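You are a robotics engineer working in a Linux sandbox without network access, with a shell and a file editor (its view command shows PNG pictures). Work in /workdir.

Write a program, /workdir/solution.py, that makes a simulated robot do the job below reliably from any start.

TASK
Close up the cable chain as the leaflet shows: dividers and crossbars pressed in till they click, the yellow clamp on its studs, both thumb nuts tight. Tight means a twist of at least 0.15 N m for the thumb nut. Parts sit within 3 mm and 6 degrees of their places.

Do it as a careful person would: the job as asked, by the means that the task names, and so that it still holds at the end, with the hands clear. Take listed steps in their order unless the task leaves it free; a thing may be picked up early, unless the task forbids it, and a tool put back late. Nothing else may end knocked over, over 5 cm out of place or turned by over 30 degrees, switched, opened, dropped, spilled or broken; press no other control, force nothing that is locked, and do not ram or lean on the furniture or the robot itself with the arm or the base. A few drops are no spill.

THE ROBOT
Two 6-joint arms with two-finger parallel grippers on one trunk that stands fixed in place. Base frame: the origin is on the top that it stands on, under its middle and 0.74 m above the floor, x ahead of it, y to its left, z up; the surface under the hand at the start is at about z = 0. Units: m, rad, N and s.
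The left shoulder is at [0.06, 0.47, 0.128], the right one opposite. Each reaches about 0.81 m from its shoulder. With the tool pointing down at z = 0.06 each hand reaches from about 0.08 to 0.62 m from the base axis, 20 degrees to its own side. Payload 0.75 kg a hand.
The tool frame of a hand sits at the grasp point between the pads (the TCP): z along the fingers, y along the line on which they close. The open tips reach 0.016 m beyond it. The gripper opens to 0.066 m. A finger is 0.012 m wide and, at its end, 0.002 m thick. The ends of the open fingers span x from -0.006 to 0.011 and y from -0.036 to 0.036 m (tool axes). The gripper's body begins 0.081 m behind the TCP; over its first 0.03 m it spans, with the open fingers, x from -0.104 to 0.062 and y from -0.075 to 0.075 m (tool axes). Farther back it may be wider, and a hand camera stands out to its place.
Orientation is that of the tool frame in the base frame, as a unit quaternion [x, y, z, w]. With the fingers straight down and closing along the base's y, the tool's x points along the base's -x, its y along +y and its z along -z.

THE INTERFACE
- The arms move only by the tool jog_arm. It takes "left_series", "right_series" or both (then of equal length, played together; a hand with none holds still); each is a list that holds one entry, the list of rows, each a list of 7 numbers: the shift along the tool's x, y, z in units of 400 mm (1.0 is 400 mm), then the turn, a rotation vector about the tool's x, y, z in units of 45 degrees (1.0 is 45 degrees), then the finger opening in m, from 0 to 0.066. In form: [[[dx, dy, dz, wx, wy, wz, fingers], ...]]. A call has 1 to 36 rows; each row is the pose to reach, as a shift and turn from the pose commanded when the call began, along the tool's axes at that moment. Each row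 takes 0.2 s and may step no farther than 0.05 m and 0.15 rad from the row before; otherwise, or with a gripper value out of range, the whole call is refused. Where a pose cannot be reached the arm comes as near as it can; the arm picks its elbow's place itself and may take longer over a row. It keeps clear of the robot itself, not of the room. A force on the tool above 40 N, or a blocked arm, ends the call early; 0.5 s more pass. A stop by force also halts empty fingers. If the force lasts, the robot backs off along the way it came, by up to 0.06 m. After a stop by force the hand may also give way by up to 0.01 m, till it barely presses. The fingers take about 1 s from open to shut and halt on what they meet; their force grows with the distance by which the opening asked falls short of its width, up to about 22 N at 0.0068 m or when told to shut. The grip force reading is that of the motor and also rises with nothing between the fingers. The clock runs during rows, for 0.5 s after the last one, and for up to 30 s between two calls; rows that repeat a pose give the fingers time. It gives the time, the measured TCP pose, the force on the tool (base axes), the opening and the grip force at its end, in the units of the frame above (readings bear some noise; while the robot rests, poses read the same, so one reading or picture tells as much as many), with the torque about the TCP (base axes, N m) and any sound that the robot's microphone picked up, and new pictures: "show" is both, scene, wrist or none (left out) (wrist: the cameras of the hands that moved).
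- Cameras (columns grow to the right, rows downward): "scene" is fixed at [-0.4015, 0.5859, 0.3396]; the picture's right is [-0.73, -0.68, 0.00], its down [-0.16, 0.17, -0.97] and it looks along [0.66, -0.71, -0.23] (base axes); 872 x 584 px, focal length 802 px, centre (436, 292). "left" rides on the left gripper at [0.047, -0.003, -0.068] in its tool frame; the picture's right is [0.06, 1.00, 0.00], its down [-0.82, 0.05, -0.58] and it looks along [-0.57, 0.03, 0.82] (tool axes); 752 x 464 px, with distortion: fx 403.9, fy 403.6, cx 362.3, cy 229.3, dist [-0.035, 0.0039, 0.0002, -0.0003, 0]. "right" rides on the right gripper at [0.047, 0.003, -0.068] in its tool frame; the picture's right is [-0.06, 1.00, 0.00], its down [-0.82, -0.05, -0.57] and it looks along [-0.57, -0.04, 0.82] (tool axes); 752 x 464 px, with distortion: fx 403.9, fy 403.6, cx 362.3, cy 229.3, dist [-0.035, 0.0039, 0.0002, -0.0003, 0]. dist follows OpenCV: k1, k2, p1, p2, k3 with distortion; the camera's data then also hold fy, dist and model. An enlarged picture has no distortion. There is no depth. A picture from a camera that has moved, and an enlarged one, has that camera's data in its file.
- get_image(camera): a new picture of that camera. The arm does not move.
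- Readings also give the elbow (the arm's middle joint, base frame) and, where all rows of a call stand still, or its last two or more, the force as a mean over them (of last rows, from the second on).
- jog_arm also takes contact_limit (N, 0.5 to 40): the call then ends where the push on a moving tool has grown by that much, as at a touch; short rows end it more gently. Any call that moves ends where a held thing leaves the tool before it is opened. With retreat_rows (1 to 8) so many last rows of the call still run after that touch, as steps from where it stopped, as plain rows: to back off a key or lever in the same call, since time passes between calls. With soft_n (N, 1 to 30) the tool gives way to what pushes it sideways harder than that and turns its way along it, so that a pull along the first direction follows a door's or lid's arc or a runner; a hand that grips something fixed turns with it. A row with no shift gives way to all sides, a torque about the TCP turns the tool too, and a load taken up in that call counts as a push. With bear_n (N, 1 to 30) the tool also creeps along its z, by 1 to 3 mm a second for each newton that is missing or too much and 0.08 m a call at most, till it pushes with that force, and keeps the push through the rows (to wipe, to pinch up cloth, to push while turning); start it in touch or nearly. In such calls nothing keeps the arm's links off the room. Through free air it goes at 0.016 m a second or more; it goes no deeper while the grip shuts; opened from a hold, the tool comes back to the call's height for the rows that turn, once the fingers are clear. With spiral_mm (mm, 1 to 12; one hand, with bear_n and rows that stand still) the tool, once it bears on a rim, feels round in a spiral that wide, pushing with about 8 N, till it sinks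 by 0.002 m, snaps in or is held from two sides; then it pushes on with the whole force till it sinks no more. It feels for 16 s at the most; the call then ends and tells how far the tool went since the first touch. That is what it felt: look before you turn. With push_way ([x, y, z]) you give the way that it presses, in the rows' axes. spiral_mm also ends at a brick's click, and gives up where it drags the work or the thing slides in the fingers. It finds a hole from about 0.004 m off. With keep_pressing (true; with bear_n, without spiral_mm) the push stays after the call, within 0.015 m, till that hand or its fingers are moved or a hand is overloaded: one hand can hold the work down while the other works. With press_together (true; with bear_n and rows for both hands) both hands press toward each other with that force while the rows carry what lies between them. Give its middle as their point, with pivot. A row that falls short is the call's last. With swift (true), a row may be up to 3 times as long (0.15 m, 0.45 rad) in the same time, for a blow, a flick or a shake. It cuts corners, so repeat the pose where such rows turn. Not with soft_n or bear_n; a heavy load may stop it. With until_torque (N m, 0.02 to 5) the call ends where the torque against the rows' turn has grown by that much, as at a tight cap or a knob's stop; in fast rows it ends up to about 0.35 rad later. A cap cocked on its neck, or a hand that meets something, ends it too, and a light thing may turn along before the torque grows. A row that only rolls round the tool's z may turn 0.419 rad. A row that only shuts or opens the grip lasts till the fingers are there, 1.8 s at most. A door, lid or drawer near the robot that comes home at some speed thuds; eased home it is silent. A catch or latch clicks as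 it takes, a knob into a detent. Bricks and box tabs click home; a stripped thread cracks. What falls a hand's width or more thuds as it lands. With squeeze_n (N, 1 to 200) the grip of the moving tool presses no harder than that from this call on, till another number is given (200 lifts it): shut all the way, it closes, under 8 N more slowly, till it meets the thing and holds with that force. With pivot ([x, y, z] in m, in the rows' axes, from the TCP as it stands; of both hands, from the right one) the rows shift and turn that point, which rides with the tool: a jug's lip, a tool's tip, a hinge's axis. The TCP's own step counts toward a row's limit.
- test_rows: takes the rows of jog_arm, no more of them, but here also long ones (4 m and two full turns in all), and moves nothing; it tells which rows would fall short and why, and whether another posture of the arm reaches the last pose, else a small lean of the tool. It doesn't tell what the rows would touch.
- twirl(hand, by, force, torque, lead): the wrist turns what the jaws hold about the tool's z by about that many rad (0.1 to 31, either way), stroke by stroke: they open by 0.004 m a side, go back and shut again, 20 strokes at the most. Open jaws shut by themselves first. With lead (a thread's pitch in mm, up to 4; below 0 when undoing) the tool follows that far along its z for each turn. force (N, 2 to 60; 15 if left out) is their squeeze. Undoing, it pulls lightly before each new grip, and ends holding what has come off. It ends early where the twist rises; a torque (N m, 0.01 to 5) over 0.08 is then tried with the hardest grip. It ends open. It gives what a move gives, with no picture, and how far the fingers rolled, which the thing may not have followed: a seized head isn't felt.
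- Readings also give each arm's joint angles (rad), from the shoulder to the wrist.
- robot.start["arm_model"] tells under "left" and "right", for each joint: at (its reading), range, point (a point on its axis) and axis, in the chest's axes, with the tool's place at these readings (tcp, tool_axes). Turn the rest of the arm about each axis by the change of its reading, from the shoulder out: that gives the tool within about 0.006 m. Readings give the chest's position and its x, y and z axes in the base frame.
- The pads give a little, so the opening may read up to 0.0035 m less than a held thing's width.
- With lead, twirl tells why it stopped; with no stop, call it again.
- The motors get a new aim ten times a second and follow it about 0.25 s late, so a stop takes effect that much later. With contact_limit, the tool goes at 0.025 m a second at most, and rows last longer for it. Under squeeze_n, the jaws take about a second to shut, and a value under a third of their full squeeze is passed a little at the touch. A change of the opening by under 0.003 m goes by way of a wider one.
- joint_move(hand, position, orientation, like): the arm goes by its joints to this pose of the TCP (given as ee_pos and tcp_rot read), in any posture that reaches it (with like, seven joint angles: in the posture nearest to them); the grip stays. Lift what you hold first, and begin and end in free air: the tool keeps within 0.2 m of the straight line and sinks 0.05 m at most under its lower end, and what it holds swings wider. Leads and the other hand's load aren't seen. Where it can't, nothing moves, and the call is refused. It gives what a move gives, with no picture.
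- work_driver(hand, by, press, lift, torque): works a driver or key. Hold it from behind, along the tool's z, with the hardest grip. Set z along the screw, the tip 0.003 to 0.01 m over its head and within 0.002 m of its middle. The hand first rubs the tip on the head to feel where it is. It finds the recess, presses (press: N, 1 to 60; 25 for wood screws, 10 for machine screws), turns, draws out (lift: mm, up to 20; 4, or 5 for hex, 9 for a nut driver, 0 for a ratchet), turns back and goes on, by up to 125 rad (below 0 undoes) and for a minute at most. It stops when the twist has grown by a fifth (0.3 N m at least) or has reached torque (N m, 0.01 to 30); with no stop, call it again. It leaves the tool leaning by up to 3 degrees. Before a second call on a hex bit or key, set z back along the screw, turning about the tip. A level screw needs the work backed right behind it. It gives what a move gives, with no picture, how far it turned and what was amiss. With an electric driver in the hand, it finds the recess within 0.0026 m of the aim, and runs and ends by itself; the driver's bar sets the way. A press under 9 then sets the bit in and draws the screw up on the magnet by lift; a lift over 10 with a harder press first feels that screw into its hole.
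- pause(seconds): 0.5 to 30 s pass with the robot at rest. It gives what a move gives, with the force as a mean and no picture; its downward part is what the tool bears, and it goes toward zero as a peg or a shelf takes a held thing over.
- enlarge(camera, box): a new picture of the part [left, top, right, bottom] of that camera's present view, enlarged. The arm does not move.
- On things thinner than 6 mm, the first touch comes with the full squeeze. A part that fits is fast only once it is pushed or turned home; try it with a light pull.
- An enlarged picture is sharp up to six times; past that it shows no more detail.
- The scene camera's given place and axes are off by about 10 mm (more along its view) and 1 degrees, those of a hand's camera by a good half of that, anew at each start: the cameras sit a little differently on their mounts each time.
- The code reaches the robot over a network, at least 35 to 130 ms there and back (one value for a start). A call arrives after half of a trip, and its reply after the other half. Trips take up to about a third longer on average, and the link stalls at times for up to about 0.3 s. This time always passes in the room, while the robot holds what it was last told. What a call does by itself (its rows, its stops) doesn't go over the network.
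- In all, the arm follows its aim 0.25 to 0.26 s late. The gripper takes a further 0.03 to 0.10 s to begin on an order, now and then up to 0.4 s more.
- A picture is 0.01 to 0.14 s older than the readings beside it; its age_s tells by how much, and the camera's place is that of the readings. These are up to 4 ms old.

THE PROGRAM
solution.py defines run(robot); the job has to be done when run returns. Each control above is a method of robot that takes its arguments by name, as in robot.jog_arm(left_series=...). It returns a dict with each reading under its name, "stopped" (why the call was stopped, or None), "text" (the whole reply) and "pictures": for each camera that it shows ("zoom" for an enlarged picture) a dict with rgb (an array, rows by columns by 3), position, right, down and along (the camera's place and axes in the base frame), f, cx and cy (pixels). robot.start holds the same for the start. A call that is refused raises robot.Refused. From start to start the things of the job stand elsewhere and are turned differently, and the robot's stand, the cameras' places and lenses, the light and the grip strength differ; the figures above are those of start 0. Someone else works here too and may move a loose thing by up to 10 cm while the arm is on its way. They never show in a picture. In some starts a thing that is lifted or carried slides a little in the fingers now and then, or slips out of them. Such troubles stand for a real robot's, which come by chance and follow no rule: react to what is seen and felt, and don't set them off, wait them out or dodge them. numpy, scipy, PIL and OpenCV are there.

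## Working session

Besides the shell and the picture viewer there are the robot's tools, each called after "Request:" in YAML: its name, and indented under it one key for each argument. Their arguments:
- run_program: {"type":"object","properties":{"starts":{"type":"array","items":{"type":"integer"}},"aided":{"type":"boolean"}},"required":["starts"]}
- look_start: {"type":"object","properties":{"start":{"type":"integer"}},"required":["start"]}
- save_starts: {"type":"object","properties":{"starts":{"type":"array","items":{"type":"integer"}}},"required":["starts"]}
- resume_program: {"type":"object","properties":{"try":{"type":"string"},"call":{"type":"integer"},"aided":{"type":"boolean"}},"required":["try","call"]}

Start 0 reads:
time_s: 0.0
left_ee_pos: [0.3472, 0.0714, 0.2306]
left_tcp_rot: [0.0, 1.0, 0.006, -0.004]
left_wrist_force: [-0.5, 0.3, 0.7]
left_moment: [-0.01, 0.02, 0.03]
left_finger_gap: 0.066
left_finger_force: 0.1
left_joint angles: [0.946, 0.531, 0.0, 0.791, 0.0, 1.834, 0.944]
left_elbow: [0.179, 0.3051, 0.356]
right_ee_pos: [0.3691, -0.2927, 0.2331]
right_tcp_rot: [-0.001, 1.0, -0.002, -0.004]
right_wrist_force: [0.4, -0.5, -0.2]
right_moment: [0.06, 0.03, 0.01]
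right_finger_gap: 0.066
right_finger_force: 0.1
right_joint angles: [0.522, -0.005, 0.0, 1.56, 0.0, 1.595, 0.518]
right_elbow: [0.1098, -0.4409, 0.4279]
chest position: [0.0001, -0.0, 0.1282]
chest axes: [[1.0, 0.0, 0.0], [0.0, 1.0, 0.0], [0.0, 0.0, 1.0]]
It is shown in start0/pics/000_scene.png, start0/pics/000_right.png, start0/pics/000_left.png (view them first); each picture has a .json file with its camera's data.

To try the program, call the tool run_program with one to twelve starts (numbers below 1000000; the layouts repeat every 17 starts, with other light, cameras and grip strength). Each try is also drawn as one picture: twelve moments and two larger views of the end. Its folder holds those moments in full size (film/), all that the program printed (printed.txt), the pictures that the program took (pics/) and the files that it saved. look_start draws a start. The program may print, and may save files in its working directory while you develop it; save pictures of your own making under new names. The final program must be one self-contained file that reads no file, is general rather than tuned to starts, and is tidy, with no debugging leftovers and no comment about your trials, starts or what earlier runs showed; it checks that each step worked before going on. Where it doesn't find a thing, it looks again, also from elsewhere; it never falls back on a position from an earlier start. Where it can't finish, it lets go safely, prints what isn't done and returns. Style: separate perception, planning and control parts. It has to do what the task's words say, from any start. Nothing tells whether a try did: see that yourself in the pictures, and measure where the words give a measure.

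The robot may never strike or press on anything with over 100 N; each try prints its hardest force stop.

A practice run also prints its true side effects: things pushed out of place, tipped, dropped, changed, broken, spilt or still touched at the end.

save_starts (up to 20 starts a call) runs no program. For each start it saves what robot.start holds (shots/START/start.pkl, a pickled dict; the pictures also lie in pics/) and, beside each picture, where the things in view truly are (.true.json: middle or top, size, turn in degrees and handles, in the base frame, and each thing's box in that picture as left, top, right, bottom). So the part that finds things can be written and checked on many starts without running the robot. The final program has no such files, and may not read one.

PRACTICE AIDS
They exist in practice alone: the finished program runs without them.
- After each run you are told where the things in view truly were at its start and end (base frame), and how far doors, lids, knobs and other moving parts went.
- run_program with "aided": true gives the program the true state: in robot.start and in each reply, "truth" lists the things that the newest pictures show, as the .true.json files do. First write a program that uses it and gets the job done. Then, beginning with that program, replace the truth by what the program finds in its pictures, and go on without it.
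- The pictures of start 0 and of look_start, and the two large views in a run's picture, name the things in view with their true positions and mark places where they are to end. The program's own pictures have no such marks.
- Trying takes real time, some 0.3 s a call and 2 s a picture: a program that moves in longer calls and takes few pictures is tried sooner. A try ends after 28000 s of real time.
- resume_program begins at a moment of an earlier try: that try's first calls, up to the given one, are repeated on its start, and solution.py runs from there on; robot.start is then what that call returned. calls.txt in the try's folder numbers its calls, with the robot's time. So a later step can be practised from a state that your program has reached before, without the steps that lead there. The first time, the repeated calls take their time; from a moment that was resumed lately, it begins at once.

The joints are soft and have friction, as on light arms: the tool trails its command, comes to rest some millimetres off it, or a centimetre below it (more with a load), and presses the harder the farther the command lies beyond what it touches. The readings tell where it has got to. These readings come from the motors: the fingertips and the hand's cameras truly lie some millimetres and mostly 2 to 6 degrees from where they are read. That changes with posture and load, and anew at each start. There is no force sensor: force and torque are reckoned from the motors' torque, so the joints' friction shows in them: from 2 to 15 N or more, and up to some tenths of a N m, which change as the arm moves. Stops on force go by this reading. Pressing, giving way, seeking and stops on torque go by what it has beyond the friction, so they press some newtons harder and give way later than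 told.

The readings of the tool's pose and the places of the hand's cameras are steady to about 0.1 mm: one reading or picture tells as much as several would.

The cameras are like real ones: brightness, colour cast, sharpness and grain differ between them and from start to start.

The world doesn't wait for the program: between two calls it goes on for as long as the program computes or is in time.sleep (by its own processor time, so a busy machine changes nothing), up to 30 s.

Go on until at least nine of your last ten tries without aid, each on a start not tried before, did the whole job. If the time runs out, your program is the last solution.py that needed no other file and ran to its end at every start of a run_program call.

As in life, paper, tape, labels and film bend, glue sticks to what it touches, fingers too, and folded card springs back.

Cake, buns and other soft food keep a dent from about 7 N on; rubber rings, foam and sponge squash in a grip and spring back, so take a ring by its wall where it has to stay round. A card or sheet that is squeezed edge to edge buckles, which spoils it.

```bash
cd /workdir; ls -laR . | head -50; cat start0/pics/*.json; nproc; free -g; python3 -c "import cv2, scipy, numpy; print(cv2.__version__, scipy.__version__, numpy.__version__)"
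```

```text
.:
total 16
drwxr-xr-x  4 agent agent 4096 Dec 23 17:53 .
drwxr-xr-x 22 root  root  4096 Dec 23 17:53 ..
drwxr-xr-x  2 agent agent 4096 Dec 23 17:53 pics
drwxr-xr-x  3 agent agent 4096 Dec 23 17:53 start0

./pics:
total 8
drwxr-xr-x 2 agent agent 4096 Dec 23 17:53 .
drwxr-xr-x 4 agent agent 4096 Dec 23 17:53 ..

./start0:
total 12
drwxr-xr-x 3 agent agent 4096 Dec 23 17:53 .
drwxr-xr-x 4 agent agent 4096 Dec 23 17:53 ..
drwxr-xr-x 2 agent agent 4096 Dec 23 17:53 pics

./start0/pics:
total 1572
drwxr-xr-x 2 agent agent   4096 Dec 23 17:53 .
drwxr-xr-x 3 agent agent   4096 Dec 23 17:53 ..
-rw-r--r-- 1 agent agent    273 Jan  1  1970 000_left.json
-rw-r--r-- 1 agent agent 491597 Jan  1  1970 000_left.png
-rw-r--r-- 1 agent agent    279 Jan  1  1970 000_right.json
-rw-r--r-- 1 agent agent 392736 Jan  1  1970 000_right.png
-rw-r--r-- 1 agent agent    198 Jan  1  1970 000_scene.json
-rw-r--r-- 1 agent agent 697634 Jan  1  1970 000_scene.png
{"position": [0.3013, 0.0674, 0.2984], "right": [-0.06, 0.9981, 0.0127], "down": [0.821, 0.0419, 0.5694], "along": [0.5679, 0.0446, -0.8219], "f": 403.9, "cx": 362.3, "cy": 229.3, "fy": 403.6, "dist": [-0.035, 0.0039, 0.0002, -0.0003, 0], "model": "radial", "age_s": 0.032}{"position": [0.3214, -0.2886, 0.3005], "right": [0.0567, 0.9984, -0.0041], "down": [0.8208, -0.0442, 0.5695], "along": [0.5684, -0.0356, -0.8219], "f": 403.9, "cx": 362.3, "cy": 229.3, "fy": 403.6, "dist": [-0.035, 0.0039, 0.0002, -0.0003, 0], "model": "radial", "age_s": 0.022}{"position": [-0.4015, 0.5859, 0.3396], "right": [-0.7341, -0.679, 0.0], "down": [-0.159, 0.1719, -0.9722], "along": [0.6601, -0.7137, -0.2342], "f": 802.3, "cx": 436.0, "cy": 292.0, "age_s": 0.066}2
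               total        used        free      shared  buff/cache   available
Mem:               3           0           3           0           0           3
Swap:              0           0           0
4.12.0 1.16.1 2.3.5
```

View /workdir/start0/pics/000_scene.png

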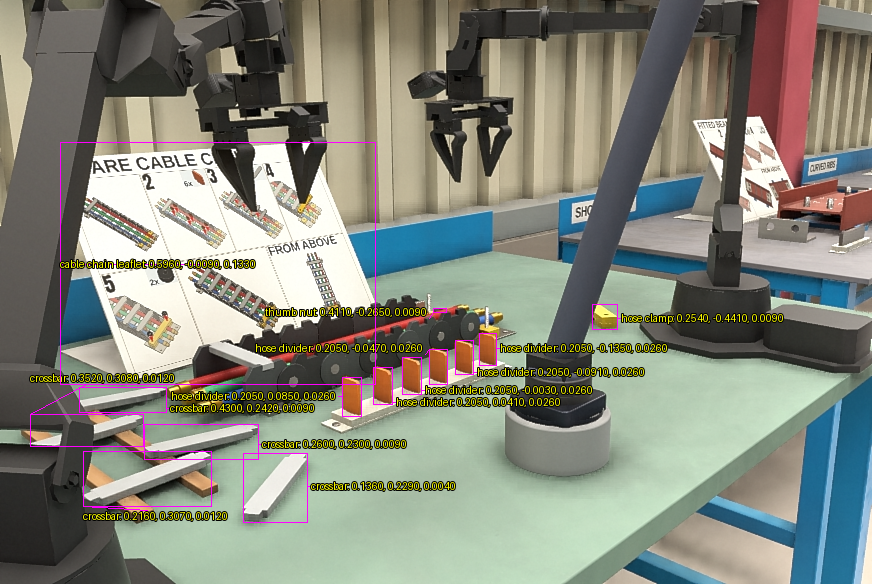

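View /workdir/start0/pics/000_left.png

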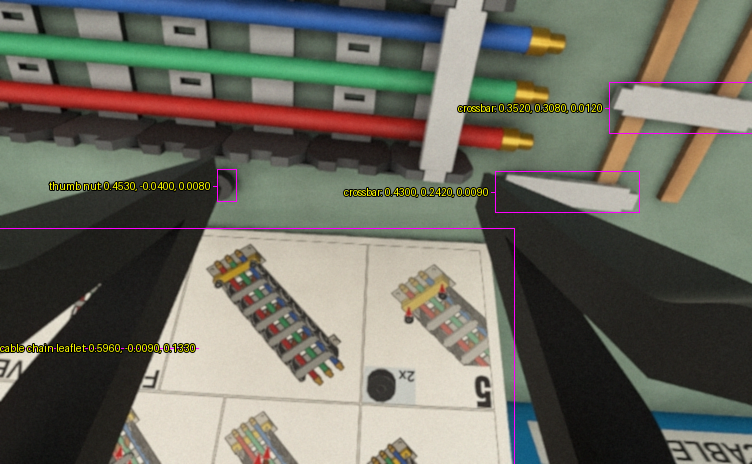

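View /workdir/start0/pics/000_right.png

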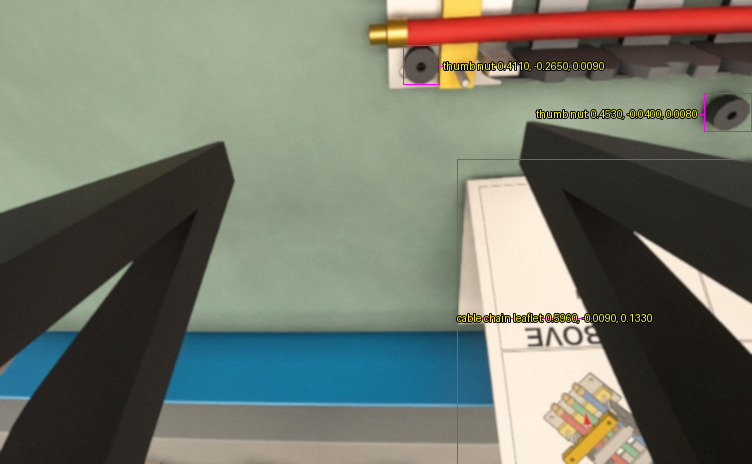

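Request:
save_starts:
  starts: [0,1,2,3,4,5,6,7,8,9,10,11,12,13,14,15,16]

```text
shots/0: start.pkl, pics/000_scene.true.json, pics/000_right.true.json, pics/000_left.true.json
shots/1: start.pkl, pics/000_scene.true.json, pics/000_right.true.json, pics/000_left.true.json
shots/2: start.pkl, pics/000_scene.true.json, pics/000_right.true.json, pics/000_left.true.json
shots/3: start.pkl, pics/000_scene.true.json, pics/000_right.true.json, pics/000_left.true.json
shots/4: start.pkl, pics/000_scene.true.json, pics/000_right.true.json, pics/000_left.true.json
shots/5: start.pkl, pics/000_scene.true.json, pics/000_right.true.json, pics/000_left.true.json
shots/6: start.pkl, pics/000_scene.true.json, pics/000_right.true.json, pics/000_left.true.json
shots/7: start.pkl, pics/000_scene.true.json, pics/000_right.true.json, pics/000_left.true.json
shots/8: start.pkl, pics/000_scene.true.json, pics/000_right.true.json, pics/000_left.true.json
shots/9: start.pkl, pics/000_scene.true.json, pics/000_right.true.json, pics/000_left.true.json
shots/10: start.pkl, pics/000_scene.true.json, pics/000_right.true.json, pics/000_left.true.json
shots/11: start.pkl, pics/000_scene.true.json, pics/000_right.true.json, pics/000_left.true.json
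shots/12: start.pkl, pics/000_scene.true.json, pics/000_right.true.json, pics/000_left.true.json
shots/13: start.pkl, pics/000_scene.true.json, pics/000_right.true.json, pics/000_left.true.json
shots/14: start.pkl, pics/000_scene.true.json, pics/000_right.true.json, pics/000_left.true.json
shots/15: start.pkl, pics/000_scene.true.json, pics/000_right.true.json, pics/000_left.true.json
shots/16: start.pkl, pics/000_scene.true.json, pics/000_right.true.json, pics/000_left.true.json
```

Request:
look_start:
  start: 1

```text
time_s: 0.0
left_ee_pos: [0.2866, 0.044, 0.2604]
left_tcp_rot: [0.001, 1.0, 0.007, -0.002]
left_wrist_force: [-0.9, 1.5, -1.0]
left_moment: [-0.04, 0.03, 0.04]
left_finger_gap: 0.0659
left_finger_force: 0.1
left_joint angles: [1.082, 0.536, 0.0, 0.679, 0.0, 1.943, 1.08]
left_elbow: [0.1561, 0.2898, 0.356]
right_ee_pos: [0.3819, -0.2893, 0.233]
right_tcp_rot: [-0.001, 1.0, -0.002, -0.004]
right_wrist_force: [-0.4, -0.6, 0.4]
right_moment: [0.0, -0.01, 0.0]
right_finger_gap: 0.0659
right_finger_force: 0.0
right_joint angles: [0.511, 0.038, 0.0, 1.508, 0.002, 1.606, 0.508]
right_elbow: [0.122, -0.435, 0.425]
chest position: [0.0003, -0.0001, 0.1281]
chest axes: [[1.0, 0.0, 0.0], [0.0, 1.0, 0.0], [0.0, 0.0, 1.0]]
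pictures: runs/002_start1/pics/000_scene.png, runs/002_start1/pics/000_right.png, runs/002_start1/pics/000_left.png
```

```bash
cd /workdir; ls -R shots/0; cat shots/0/pics/*.true.json; python3 -c "
import pickle
d=pickle.load(open('shots/0/start.pkl','rb'))
for k,v in d.items():
    if k=='pictures':
        for c,p in v.items():
            print(c,{a:(b if a!='rgb' else b.shape) for a,b in p.items()})
    else: print(k,':',v)
"
```

```text
shots/0:
pics
start.pkl

shots/0/pics:
000_left.json
000_left.png
000_left.true.json
000_right.json
000_right.png
000_right.true.json
000_scene.json
000_scene.png
000_scene.true.json
{"time_s": 0.0, "things": [{"name": "hose clamp", "centre": [0.254, -0.441, 0.009], "size": [0.024, 0.144, 0.018], "yaw": -126.0, "tilt": 0, "foot_top_z": [0.0, 0.018]}, {"name": "hose divider", "centre": [0.205, 0.085, 0.026], "size": [0.026, 0.004, 0.044], "yaw": 0.0, "tilt": 0, "foot_top_z": [0.004, 0.048]}, {"name": "hose divider", "centre": [0.205, 0.041, 0.026], "size": [0.026, 0.004, 0.044], "yaw": 0.0, "tilt": 0, "foot_top_z": [0.004, 0.048]}, {"name": "hose divider", "centre": [0.205, -0.003, 0.026], "size": [0.026, 0.004, 0.044], "yaw": 0.0, "tilt": 0, "foot_top_z": [0.004, 0.048]}, {"name": "hose divider", "centre": [0.205, -0.047, 0.026], "size": [0.026, 0.004, 0.044], "yaw": 0.0, "tilt": 0, "foot_top_z": [0.004, 0.048]}, {"name": "hose divider", "centre": [0.205, -0.091, 0.026], "size": [0.026, 0.004, 0.044], "yaw": 0.0, "tilt": 0, "foot_top_z": [0.004, 0.048]}, {"name": "hose divider", "centre": [0.205, -0.135, 0.026], "size": [0.026, 0.004, 0.044], "yaw": 0.0, "tilt": 0, "foot_top_z": [0.004, 0.048]}, {"name": "crossbar", "centre": [0.136, 0.229, 0.004], "size": [0.022, 0.114, 0.008], "yaw": 34.0, "tilt": 0, "foot_top_z": [0.0, 0.008]},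 {"name": "crossbar", "centre": [0.216, 0.307, 0.012], "size": [0.022, 0.114, 0.008], "yaw": 2.0, "tilt": 0, "foot_top_z": [0.008, 0.016]}, {"name": "crossbar", "centre": [0.26, 0.23, 0.009], "size": [0.022, 0.114, 0.008], "yaw": -2.0, "tilt": 5, "foot_top_z": [0.0, 0.018]}, {"name": "crossbar", "centre": [0.352, 0.308, 0.012], "size": [0.022, 0.114, 0.008], "yaw": -1.0, "tilt": 0, "foot_top_z": [0.008, 0.016], "box": [609, 82, 756, 133]}, {"name": "crossbar", "centre": [0.43, 0.242, 0.009], "size": [0.022, 0.114, 0.008], "yaw": 2.0, "tilt": 6, "foot_top_z": [0.0, 0.019], "box": [495, 171, 639, 212]}, {"name": "thumb nut", "centre": [0.453, -0.04, 0.008], "size": [0.024, 0.024, 0.016], "yaw": 101.0, "tilt": 0, "foot_top_z": [0.0, 0.016], "box": [217, 169, 236, 201]}, {"name": "thumb nut", "centre": [0.411, -0.265, 0.009], "size": [0.024, 0.024, 0.016], "yaw": -167.0, "tilt": 0, "foot_top_z": [0.001, 0.017]}, {"name": "cable chain leaflet", "centre": [0.596, -0.009, 0.133], "size": [0.42, 0.193, 0.265], "yaw": -87.0, "tilt": 0, "foot_top_z": [0.0, 0.265], "box": [-33, 228, 514, 474]}]}{"time_s": 0.0, "things": [{"name": "hose clamp", "centre": [0.254, -0.441, 0.009], "size": [0.024, 0.144, 0.018], "yaw": -126.0, "tilt": 0, "foot_top_z": [0.0, 0.018]}, {"name": "hose divider", "centre": [0.205, 0.085, 0.026], "size": [0.026, 0.004, 0.044], "yaw": 0.0, "tilt": 0, "foot_top_z": [0.004, 0.048]}, {"name": "hose divider", "centre": [0.205, 0.041, 0.026], "size": [0.026, 0.004, 0.044], "yaw": 0.0, "tilt": 0, "foot_top_z": [0.004, 0.048]}, {"name": "hose divider", "centre": [0.205, -0.003, 0.026], "size": [0.026, 0.004, 0.044], "yaw": 0.0, "tilt": 0, "foot_top_z": [0.004, 0.048]}, {"name": "hose divider", "centre": [0.205, -0.047, 0.026], "size": [0.026, 0.004, 0.044], "yaw": 0.0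, "tilt": 0, "foot_top_z": [0.004, 0.048]}, {"name": "hose divider", "centre": [0.205, -0.091, 0.026], "size": [0.026, 0.004, 0.044], "yaw": 0.0, "tilt": 0, "foot_top_z": [0.004, 0.048]}, {"name": "hose divider", "centre": [0.205, -0.135, 0.026], "size": [0.026, 0.004, 0.044], "yaw": 0.0, "tilt": 0, "foot_top_z": [0.004, 0.048]}, {"name": "crossbar", "centre": [0.136, 0.229, 0.004], "size": [0.022, 0.114, 0.008], "yaw": 34.0, "tilt": 0, "foot_top_z": [0.0, 0.008]}, {"name": "crossbar", "centre": [0.216, 0.307, 0.012], "size": [0.022, 0.114, 0.008], "yaw": 2.0, "tilt": 0, "foot_top_z": [0.008, 0.016]}, {"name": "crossbar", "centre": [0.26, 0.23, 0.009], "size": [0.022, 0.114, 0.008], "yaw": -2.0, "tilt": 5, "foot_top_z": [0.0, 0.018]}, {"name": "crossbar", "centre": [0.352, 0.308, 0.012], "size": [0.022, 0.114, 0.008], "yaw": -1.0, "tilt": 0, "foot_top_z": [0.008, 0.016]}, {"name": "crossbar", "centre": [0.43, 0.242, 0.009], "size": [0.022, 0.114, 0.008], "yaw": 2.0, "tilt": 6, "foot_top_z": [0.0, 0.019]}, {"name": "thumb nut", "centre": [0.453, -0.04, 0.008], "size": [0.024, 0.024, 0.016], "yaw": 101.0, "tilt": 0, "foot_top_z": [0.0, 0.016], "box": [704, 93, 751, 131]}, {"name": "thumb nut", "centre": [0.411, -0.265, 0.009], "size": [0.024, 0.024, 0.016], "yaw": -167.0, "tilt": 0, "foot_top_z": [0.001, 0.017], "box": [403, 45, 439, 84]}, {"name": "cable chain leaflet", "centre": [0.596, -0.009, 0.133], "size": [0.42, 0.193, 0.265], "yaw": -87.0, "tilt": 0, "foot_top_z": [0.0, 0.265], "box": [457, 159, 756, 474]}]}{"time_s": 0.0, "things": [{"name": "hose clamp", "centre": [0.254, -0.441, 0.009], "size": [0.024, 0.144, 0.018], "yaw": -126.0, "tilt": 0, "foot_top_z": [0.0, 0.018], "box": [592, 304, 617, 329]}, {"name": "hose divider", "centre": [0.205, 0.085, 0.026], "size":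 [0.026, 0.004, 0.044], "yaw": 0.0, "tilt": 0, "foot_top_z": [0.004, 0.048], "box": [342, 377, 361, 416]}, {"name": "hose divider", "centre": [0.205, 0.041, 0.026], "size": [0.026, 0.004, 0.044], "yaw": 0.0, "tilt": 0, "foot_top_z": [0.004, 0.048], "box": [373, 367, 392, 404]}, {"name": "hose divider", "centre": [0.205, -0.003, 0.026], "size": [0.026, 0.004, 0.044], "yaw": 0.0, "tilt": 0, "foot_top_z": [0.004, 0.048], "box": [402, 357, 421, 394]}, {"name": "hose divider", "centre": [0.205, -0.047, 0.026], "size": [0.026, 0.004, 0.044], "yaw": 0.0, "tilt": 0, "foot_top_z": [0.004, 0.048], "box": [429, 349, 447, 384]}, {"name": "hose divider", "centre": [0.205, -0.091, 0.026], "size": [0.026, 0.004, 0.044], "yaw": 0.0, "tilt": 0, "foot_top_z": [0.004, 0.048], "box": [455, 340, 473, 374]}, {"name": "hose divider", "centre": [0.205, -0.135, 0.026], "size": [0.026, 0.004, 0.044], "yaw": 0.0, "tilt": 0, "foot_top_z": [0.004, 0.048], "box": [479, 333, 496, 365]}, {"name": "crossbar", "centre": [0.136, 0.229, 0.004], "size": [0.022, 0.114, 0.008], "yaw": 34.0, "tilt": 0, "foot_top_z": [0.0, 0.008], "box": [243, 453, 307, 522]}, {"name": "crossbar", "centre": [0.216, 0.307, 0.012], "size": [0.022, 0.114, 0.008], "yaw": 2.0, "tilt": 0, "foot_top_z": [0.008, 0.016], "box": [83, 451, 211, 506]}, {"name": "crossbar", "centre": [0.26, 0.23, 0.009], "size": [0.022, 0.114, 0.008], "yaw": -2.0, "tilt": 5, "foot_top_z": [0.0, 0.018], "box": [144, 424, 258, 459]}, {"name": "crossbar", "centre": [0.352, 0.308, 0.012], "size": [0.022, 0.114, 0.008], "yaw": -1.0, "tilt": 0, "foot_top_z": [0.008, 0.016], "box": [30, 414, 143, 446]}, {"name": "crossbar", "centre": [0.43, 0.242, 0.009], "size": [0.022, 0.114, 0.008], "yaw": 2.0, "tilt": 6, "foot_top_z": [0.0, 0.019], "box": [79, 387, 166, 412]},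 {"name": "thumb nut", "centre": [0.453, -0.04, 0.008], "size": [0.024, 0.024, 0.016], "yaw": 101.0, "tilt": 0, "foot_top_z": [0.0, 0.016]}, {"name": "thumb nut", "centre": [0.411, -0.265, 0.009], "size": [0.024, 0.024, 0.016], "yaw": -167.0, "tilt": 0, "foot_top_z": [0.001, 0.017], "box": [433, 308, 446, 312]}, {"name": "cable chain leaflet", "centre": [0.596, -0.009, 0.133], "size": [0.42, 0.193, 0.265], "yaw": -87.0, "tilt": 0, "foot_top_z": [0.0, 0.265], "box": [60, 142, 375, 384]}]}stopped : None
text : time_s: 0.0
left_ee_pos: [0.3472, 0.0714, 0.2306]
left_tcp_rot: [0.0, 1.0, 0.006, -0.004]
left_wrist_force: [-0.5, 0.3, 0.7]
left_moment: [-0.01, 0.02, 0.03]
left_finger_gap: 0.066
left_finger_force: 0.1
left_joint angles: [0.946, 0.531, 0.0, 0.791, 0.0, 1.834, 0.944]
left_elbow: [0.179, 0.3051, 0.356]
right_ee_pos: [0.3691, -0.2927, 0.2331]
right_tcp_rot: [-0.001, 1.0, -0.002, -0.004]
right_wrist_force: [0.4, -0.5, -0.2]
right_moment: [0.06, 0.03, 0.01]
right_finger_gap: 0.066
right_finger_force: 0.1
right_joint angles: [0.522, -0.005, 0.0, 1.56, 0.0, 1.595, 0.518]
right_elbow: [0.1098, -0.4409, 0.4279]
chest position: [0.0001, -0.0, 0.1282]
chest axes: [[1.0, 0.0, 0.0], [0.0, 1.0, 0.0], [0.0, 0.0, 1.0]]
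time_s : 0.0
left_ee_pos : [0.3472, 0.0714, 0.2306]
left_tcp_rot : [0.0, 1.0, 0.006, -0.004]
left_wrist_force : [-0.5, 0.3, 0.7]
left_moment : [-0.01, 0.02, 0.03]
left_finger_gap : 0.066
left_finger_force : 0.1
left_joint angles : [0.946, 0.531, 0.0, 0.791, 0.0, 1.834, 0.944]
left_elbow : [0.179, 0.3051, 0.356]
right_ee_pos : [0.3691, -0.2927, 0.2331]
right_tcp_rot : [-0.001, 1.0, -0.002, -0.004]
right_wrist_force : [0.4, -0.5, -0.2]
right_moment : [0.06, 0.03, 0.01]
right_finger_gap : 0.066
right_finger_force : 0.1
right_joint angles : [0.522, -0.005, 0.0, 1.56, 0.0, 1.595, 0.518]
right_elbow : [0.1098, -0.4409, 0.4279]
chest position : [0.0001, -0.0, 0.1282]
chest axes : [[1.0, 0.0, 0.0], [0.0, 1.0, 0.0], [0.0, 0.0, 1.0]]
scene {'position': array([-0.4015,  0.5859,  0.3396]), 'right': array([-0.7341, -0.679 ,  0.    ]), 'down': array([-0.159 ,  0.1719, -0.9722]), 'along': array([ 0.6601, -0.7137, -0.2342]), 'f': 802.3, 'cx': 436.0, 'cy': 292.0, 'age_s': 0.066, 'rgb': (584, 872, 3)}
right {'position': array([ 0.3214, -0.2886,  0.3005]), 'right': array([ 0.0567,  0.9984, -0.0041]), 'down': array([ 0.8208, -0.0442,  0.5695]), 'along': array([ 0.5684, -0.0356, -0.8219]), 'f': 403.9, 'cx': 362.3, 'cy': 229.3, 'fy': 403.6, 'dist': array([-0.035 ,  0.0039,  0.0002, -0.0003,  0.    ]), 'model': 'radial', 'age_s': 0.022, 'rgb': (464, 752, 3)}
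left {'position': array([0.3013, 0.0674, 0.2984]), 'right': array([-0.06  ,  0.9981,  0.0127]), 'down': array([0.821 , 0.0419, 0.5694]), 'along': array([ 0.5679,  0.0446, -0.8219]), 'f': 403.9, 'cx': 362.3, 'cy': 229.3, 'fy': 403.6, 'dist': array([-0.035 ,  0.0039,  0.0002, -0.0003,  0.    ]), 'model': 'radial', 'age_s': 0.032, 'rgb': (464, 752, 3)}
arm_model : {'left': {'at': [0.94614, 0.53145, 0.0, 0.79046, 0.00035, 1.83452, 0.94457], 'range': [[-3.05433, 3.05433], [-1.81514, 1.22173], [0.0, 0.0], [0.03491, 3.10669], [-3.05433, 3.05433], [-1.8326, 2.19911], [-3.05433, 3.05433]], 'point': [[0.06, 0.47, -0.048], [0.06, 0.47, 0.0], [0.06, 0.47, 0.0], [0.1789, 0.305, 0.2285], [0.2923, 0.1478, 0.2778], [0.349, 0.0692, 0.3024], [0.348, 0.0704, 0.1977]], 'axis': [[0.0, 0.0, -1.0], [0.8112, 0.5848, 0.0], [0.0, 0.0, 0.0], [0.8112, 0.5848, 0.0], [-0.5668, 0.7861, -0.2464], [0.8112, 0.5848, -0.0003], [0.0089, -0.0118, 0.9999]], 'slides': [False, False, False, False, False, False, False], 'tcp': [0.3473, 0.0716, 0.1027], 'tool_axes': [[-1.0, 0.0007, 0.0081], [0.0008, 0.9999, 0.0118], [-0.0081, 0.0118, -0.9999]]}, 'right': {'at': [0.52098, -0.00454, 0.0, 1.56032, 0.00035, 1.59488, 0.51854], 'range': [[-3.05433, 3.05433], [-1.81514, 1.22173], [0.0, 0.0], [0.03491, 3.10669], [-3.05433, 3.05433], [-1.8326, 2.19911], [-3.05433, 3.05433]], 'point': [[0.06, -0.47, -0.048], [0.06, -0.47, 0.0], [0.06, -0.47, 0.0], [0.1105, -0.441, 0.3003], [0.2839, -0.3415, 0.3033], [0.3706, -0.2917, 0.3048], [0.3698, -0.2922, 0.2001]], 'axis': [[0.0, 0.0, 1.0], [-0.4978, 0.8673, 0.0], [0.0, 0.0, 0.0], [-0.4978, 0.8673, 0.0], [0.8672, 0.4977, 0.015], [-0.4978, 0.8673, 0.0003], [-0.008, -0.0042, -1.0]], 'slides': [False, False, False, False, False, False, False], 'tcp': [0.3691, -0.2926, 0.1051], 'tool_axes':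 [[-1.0, -0.0017, 0.0072], [-0.0017, 1.0, -0.0042], [-0.0072, -0.0042, -1.0]]}}
```

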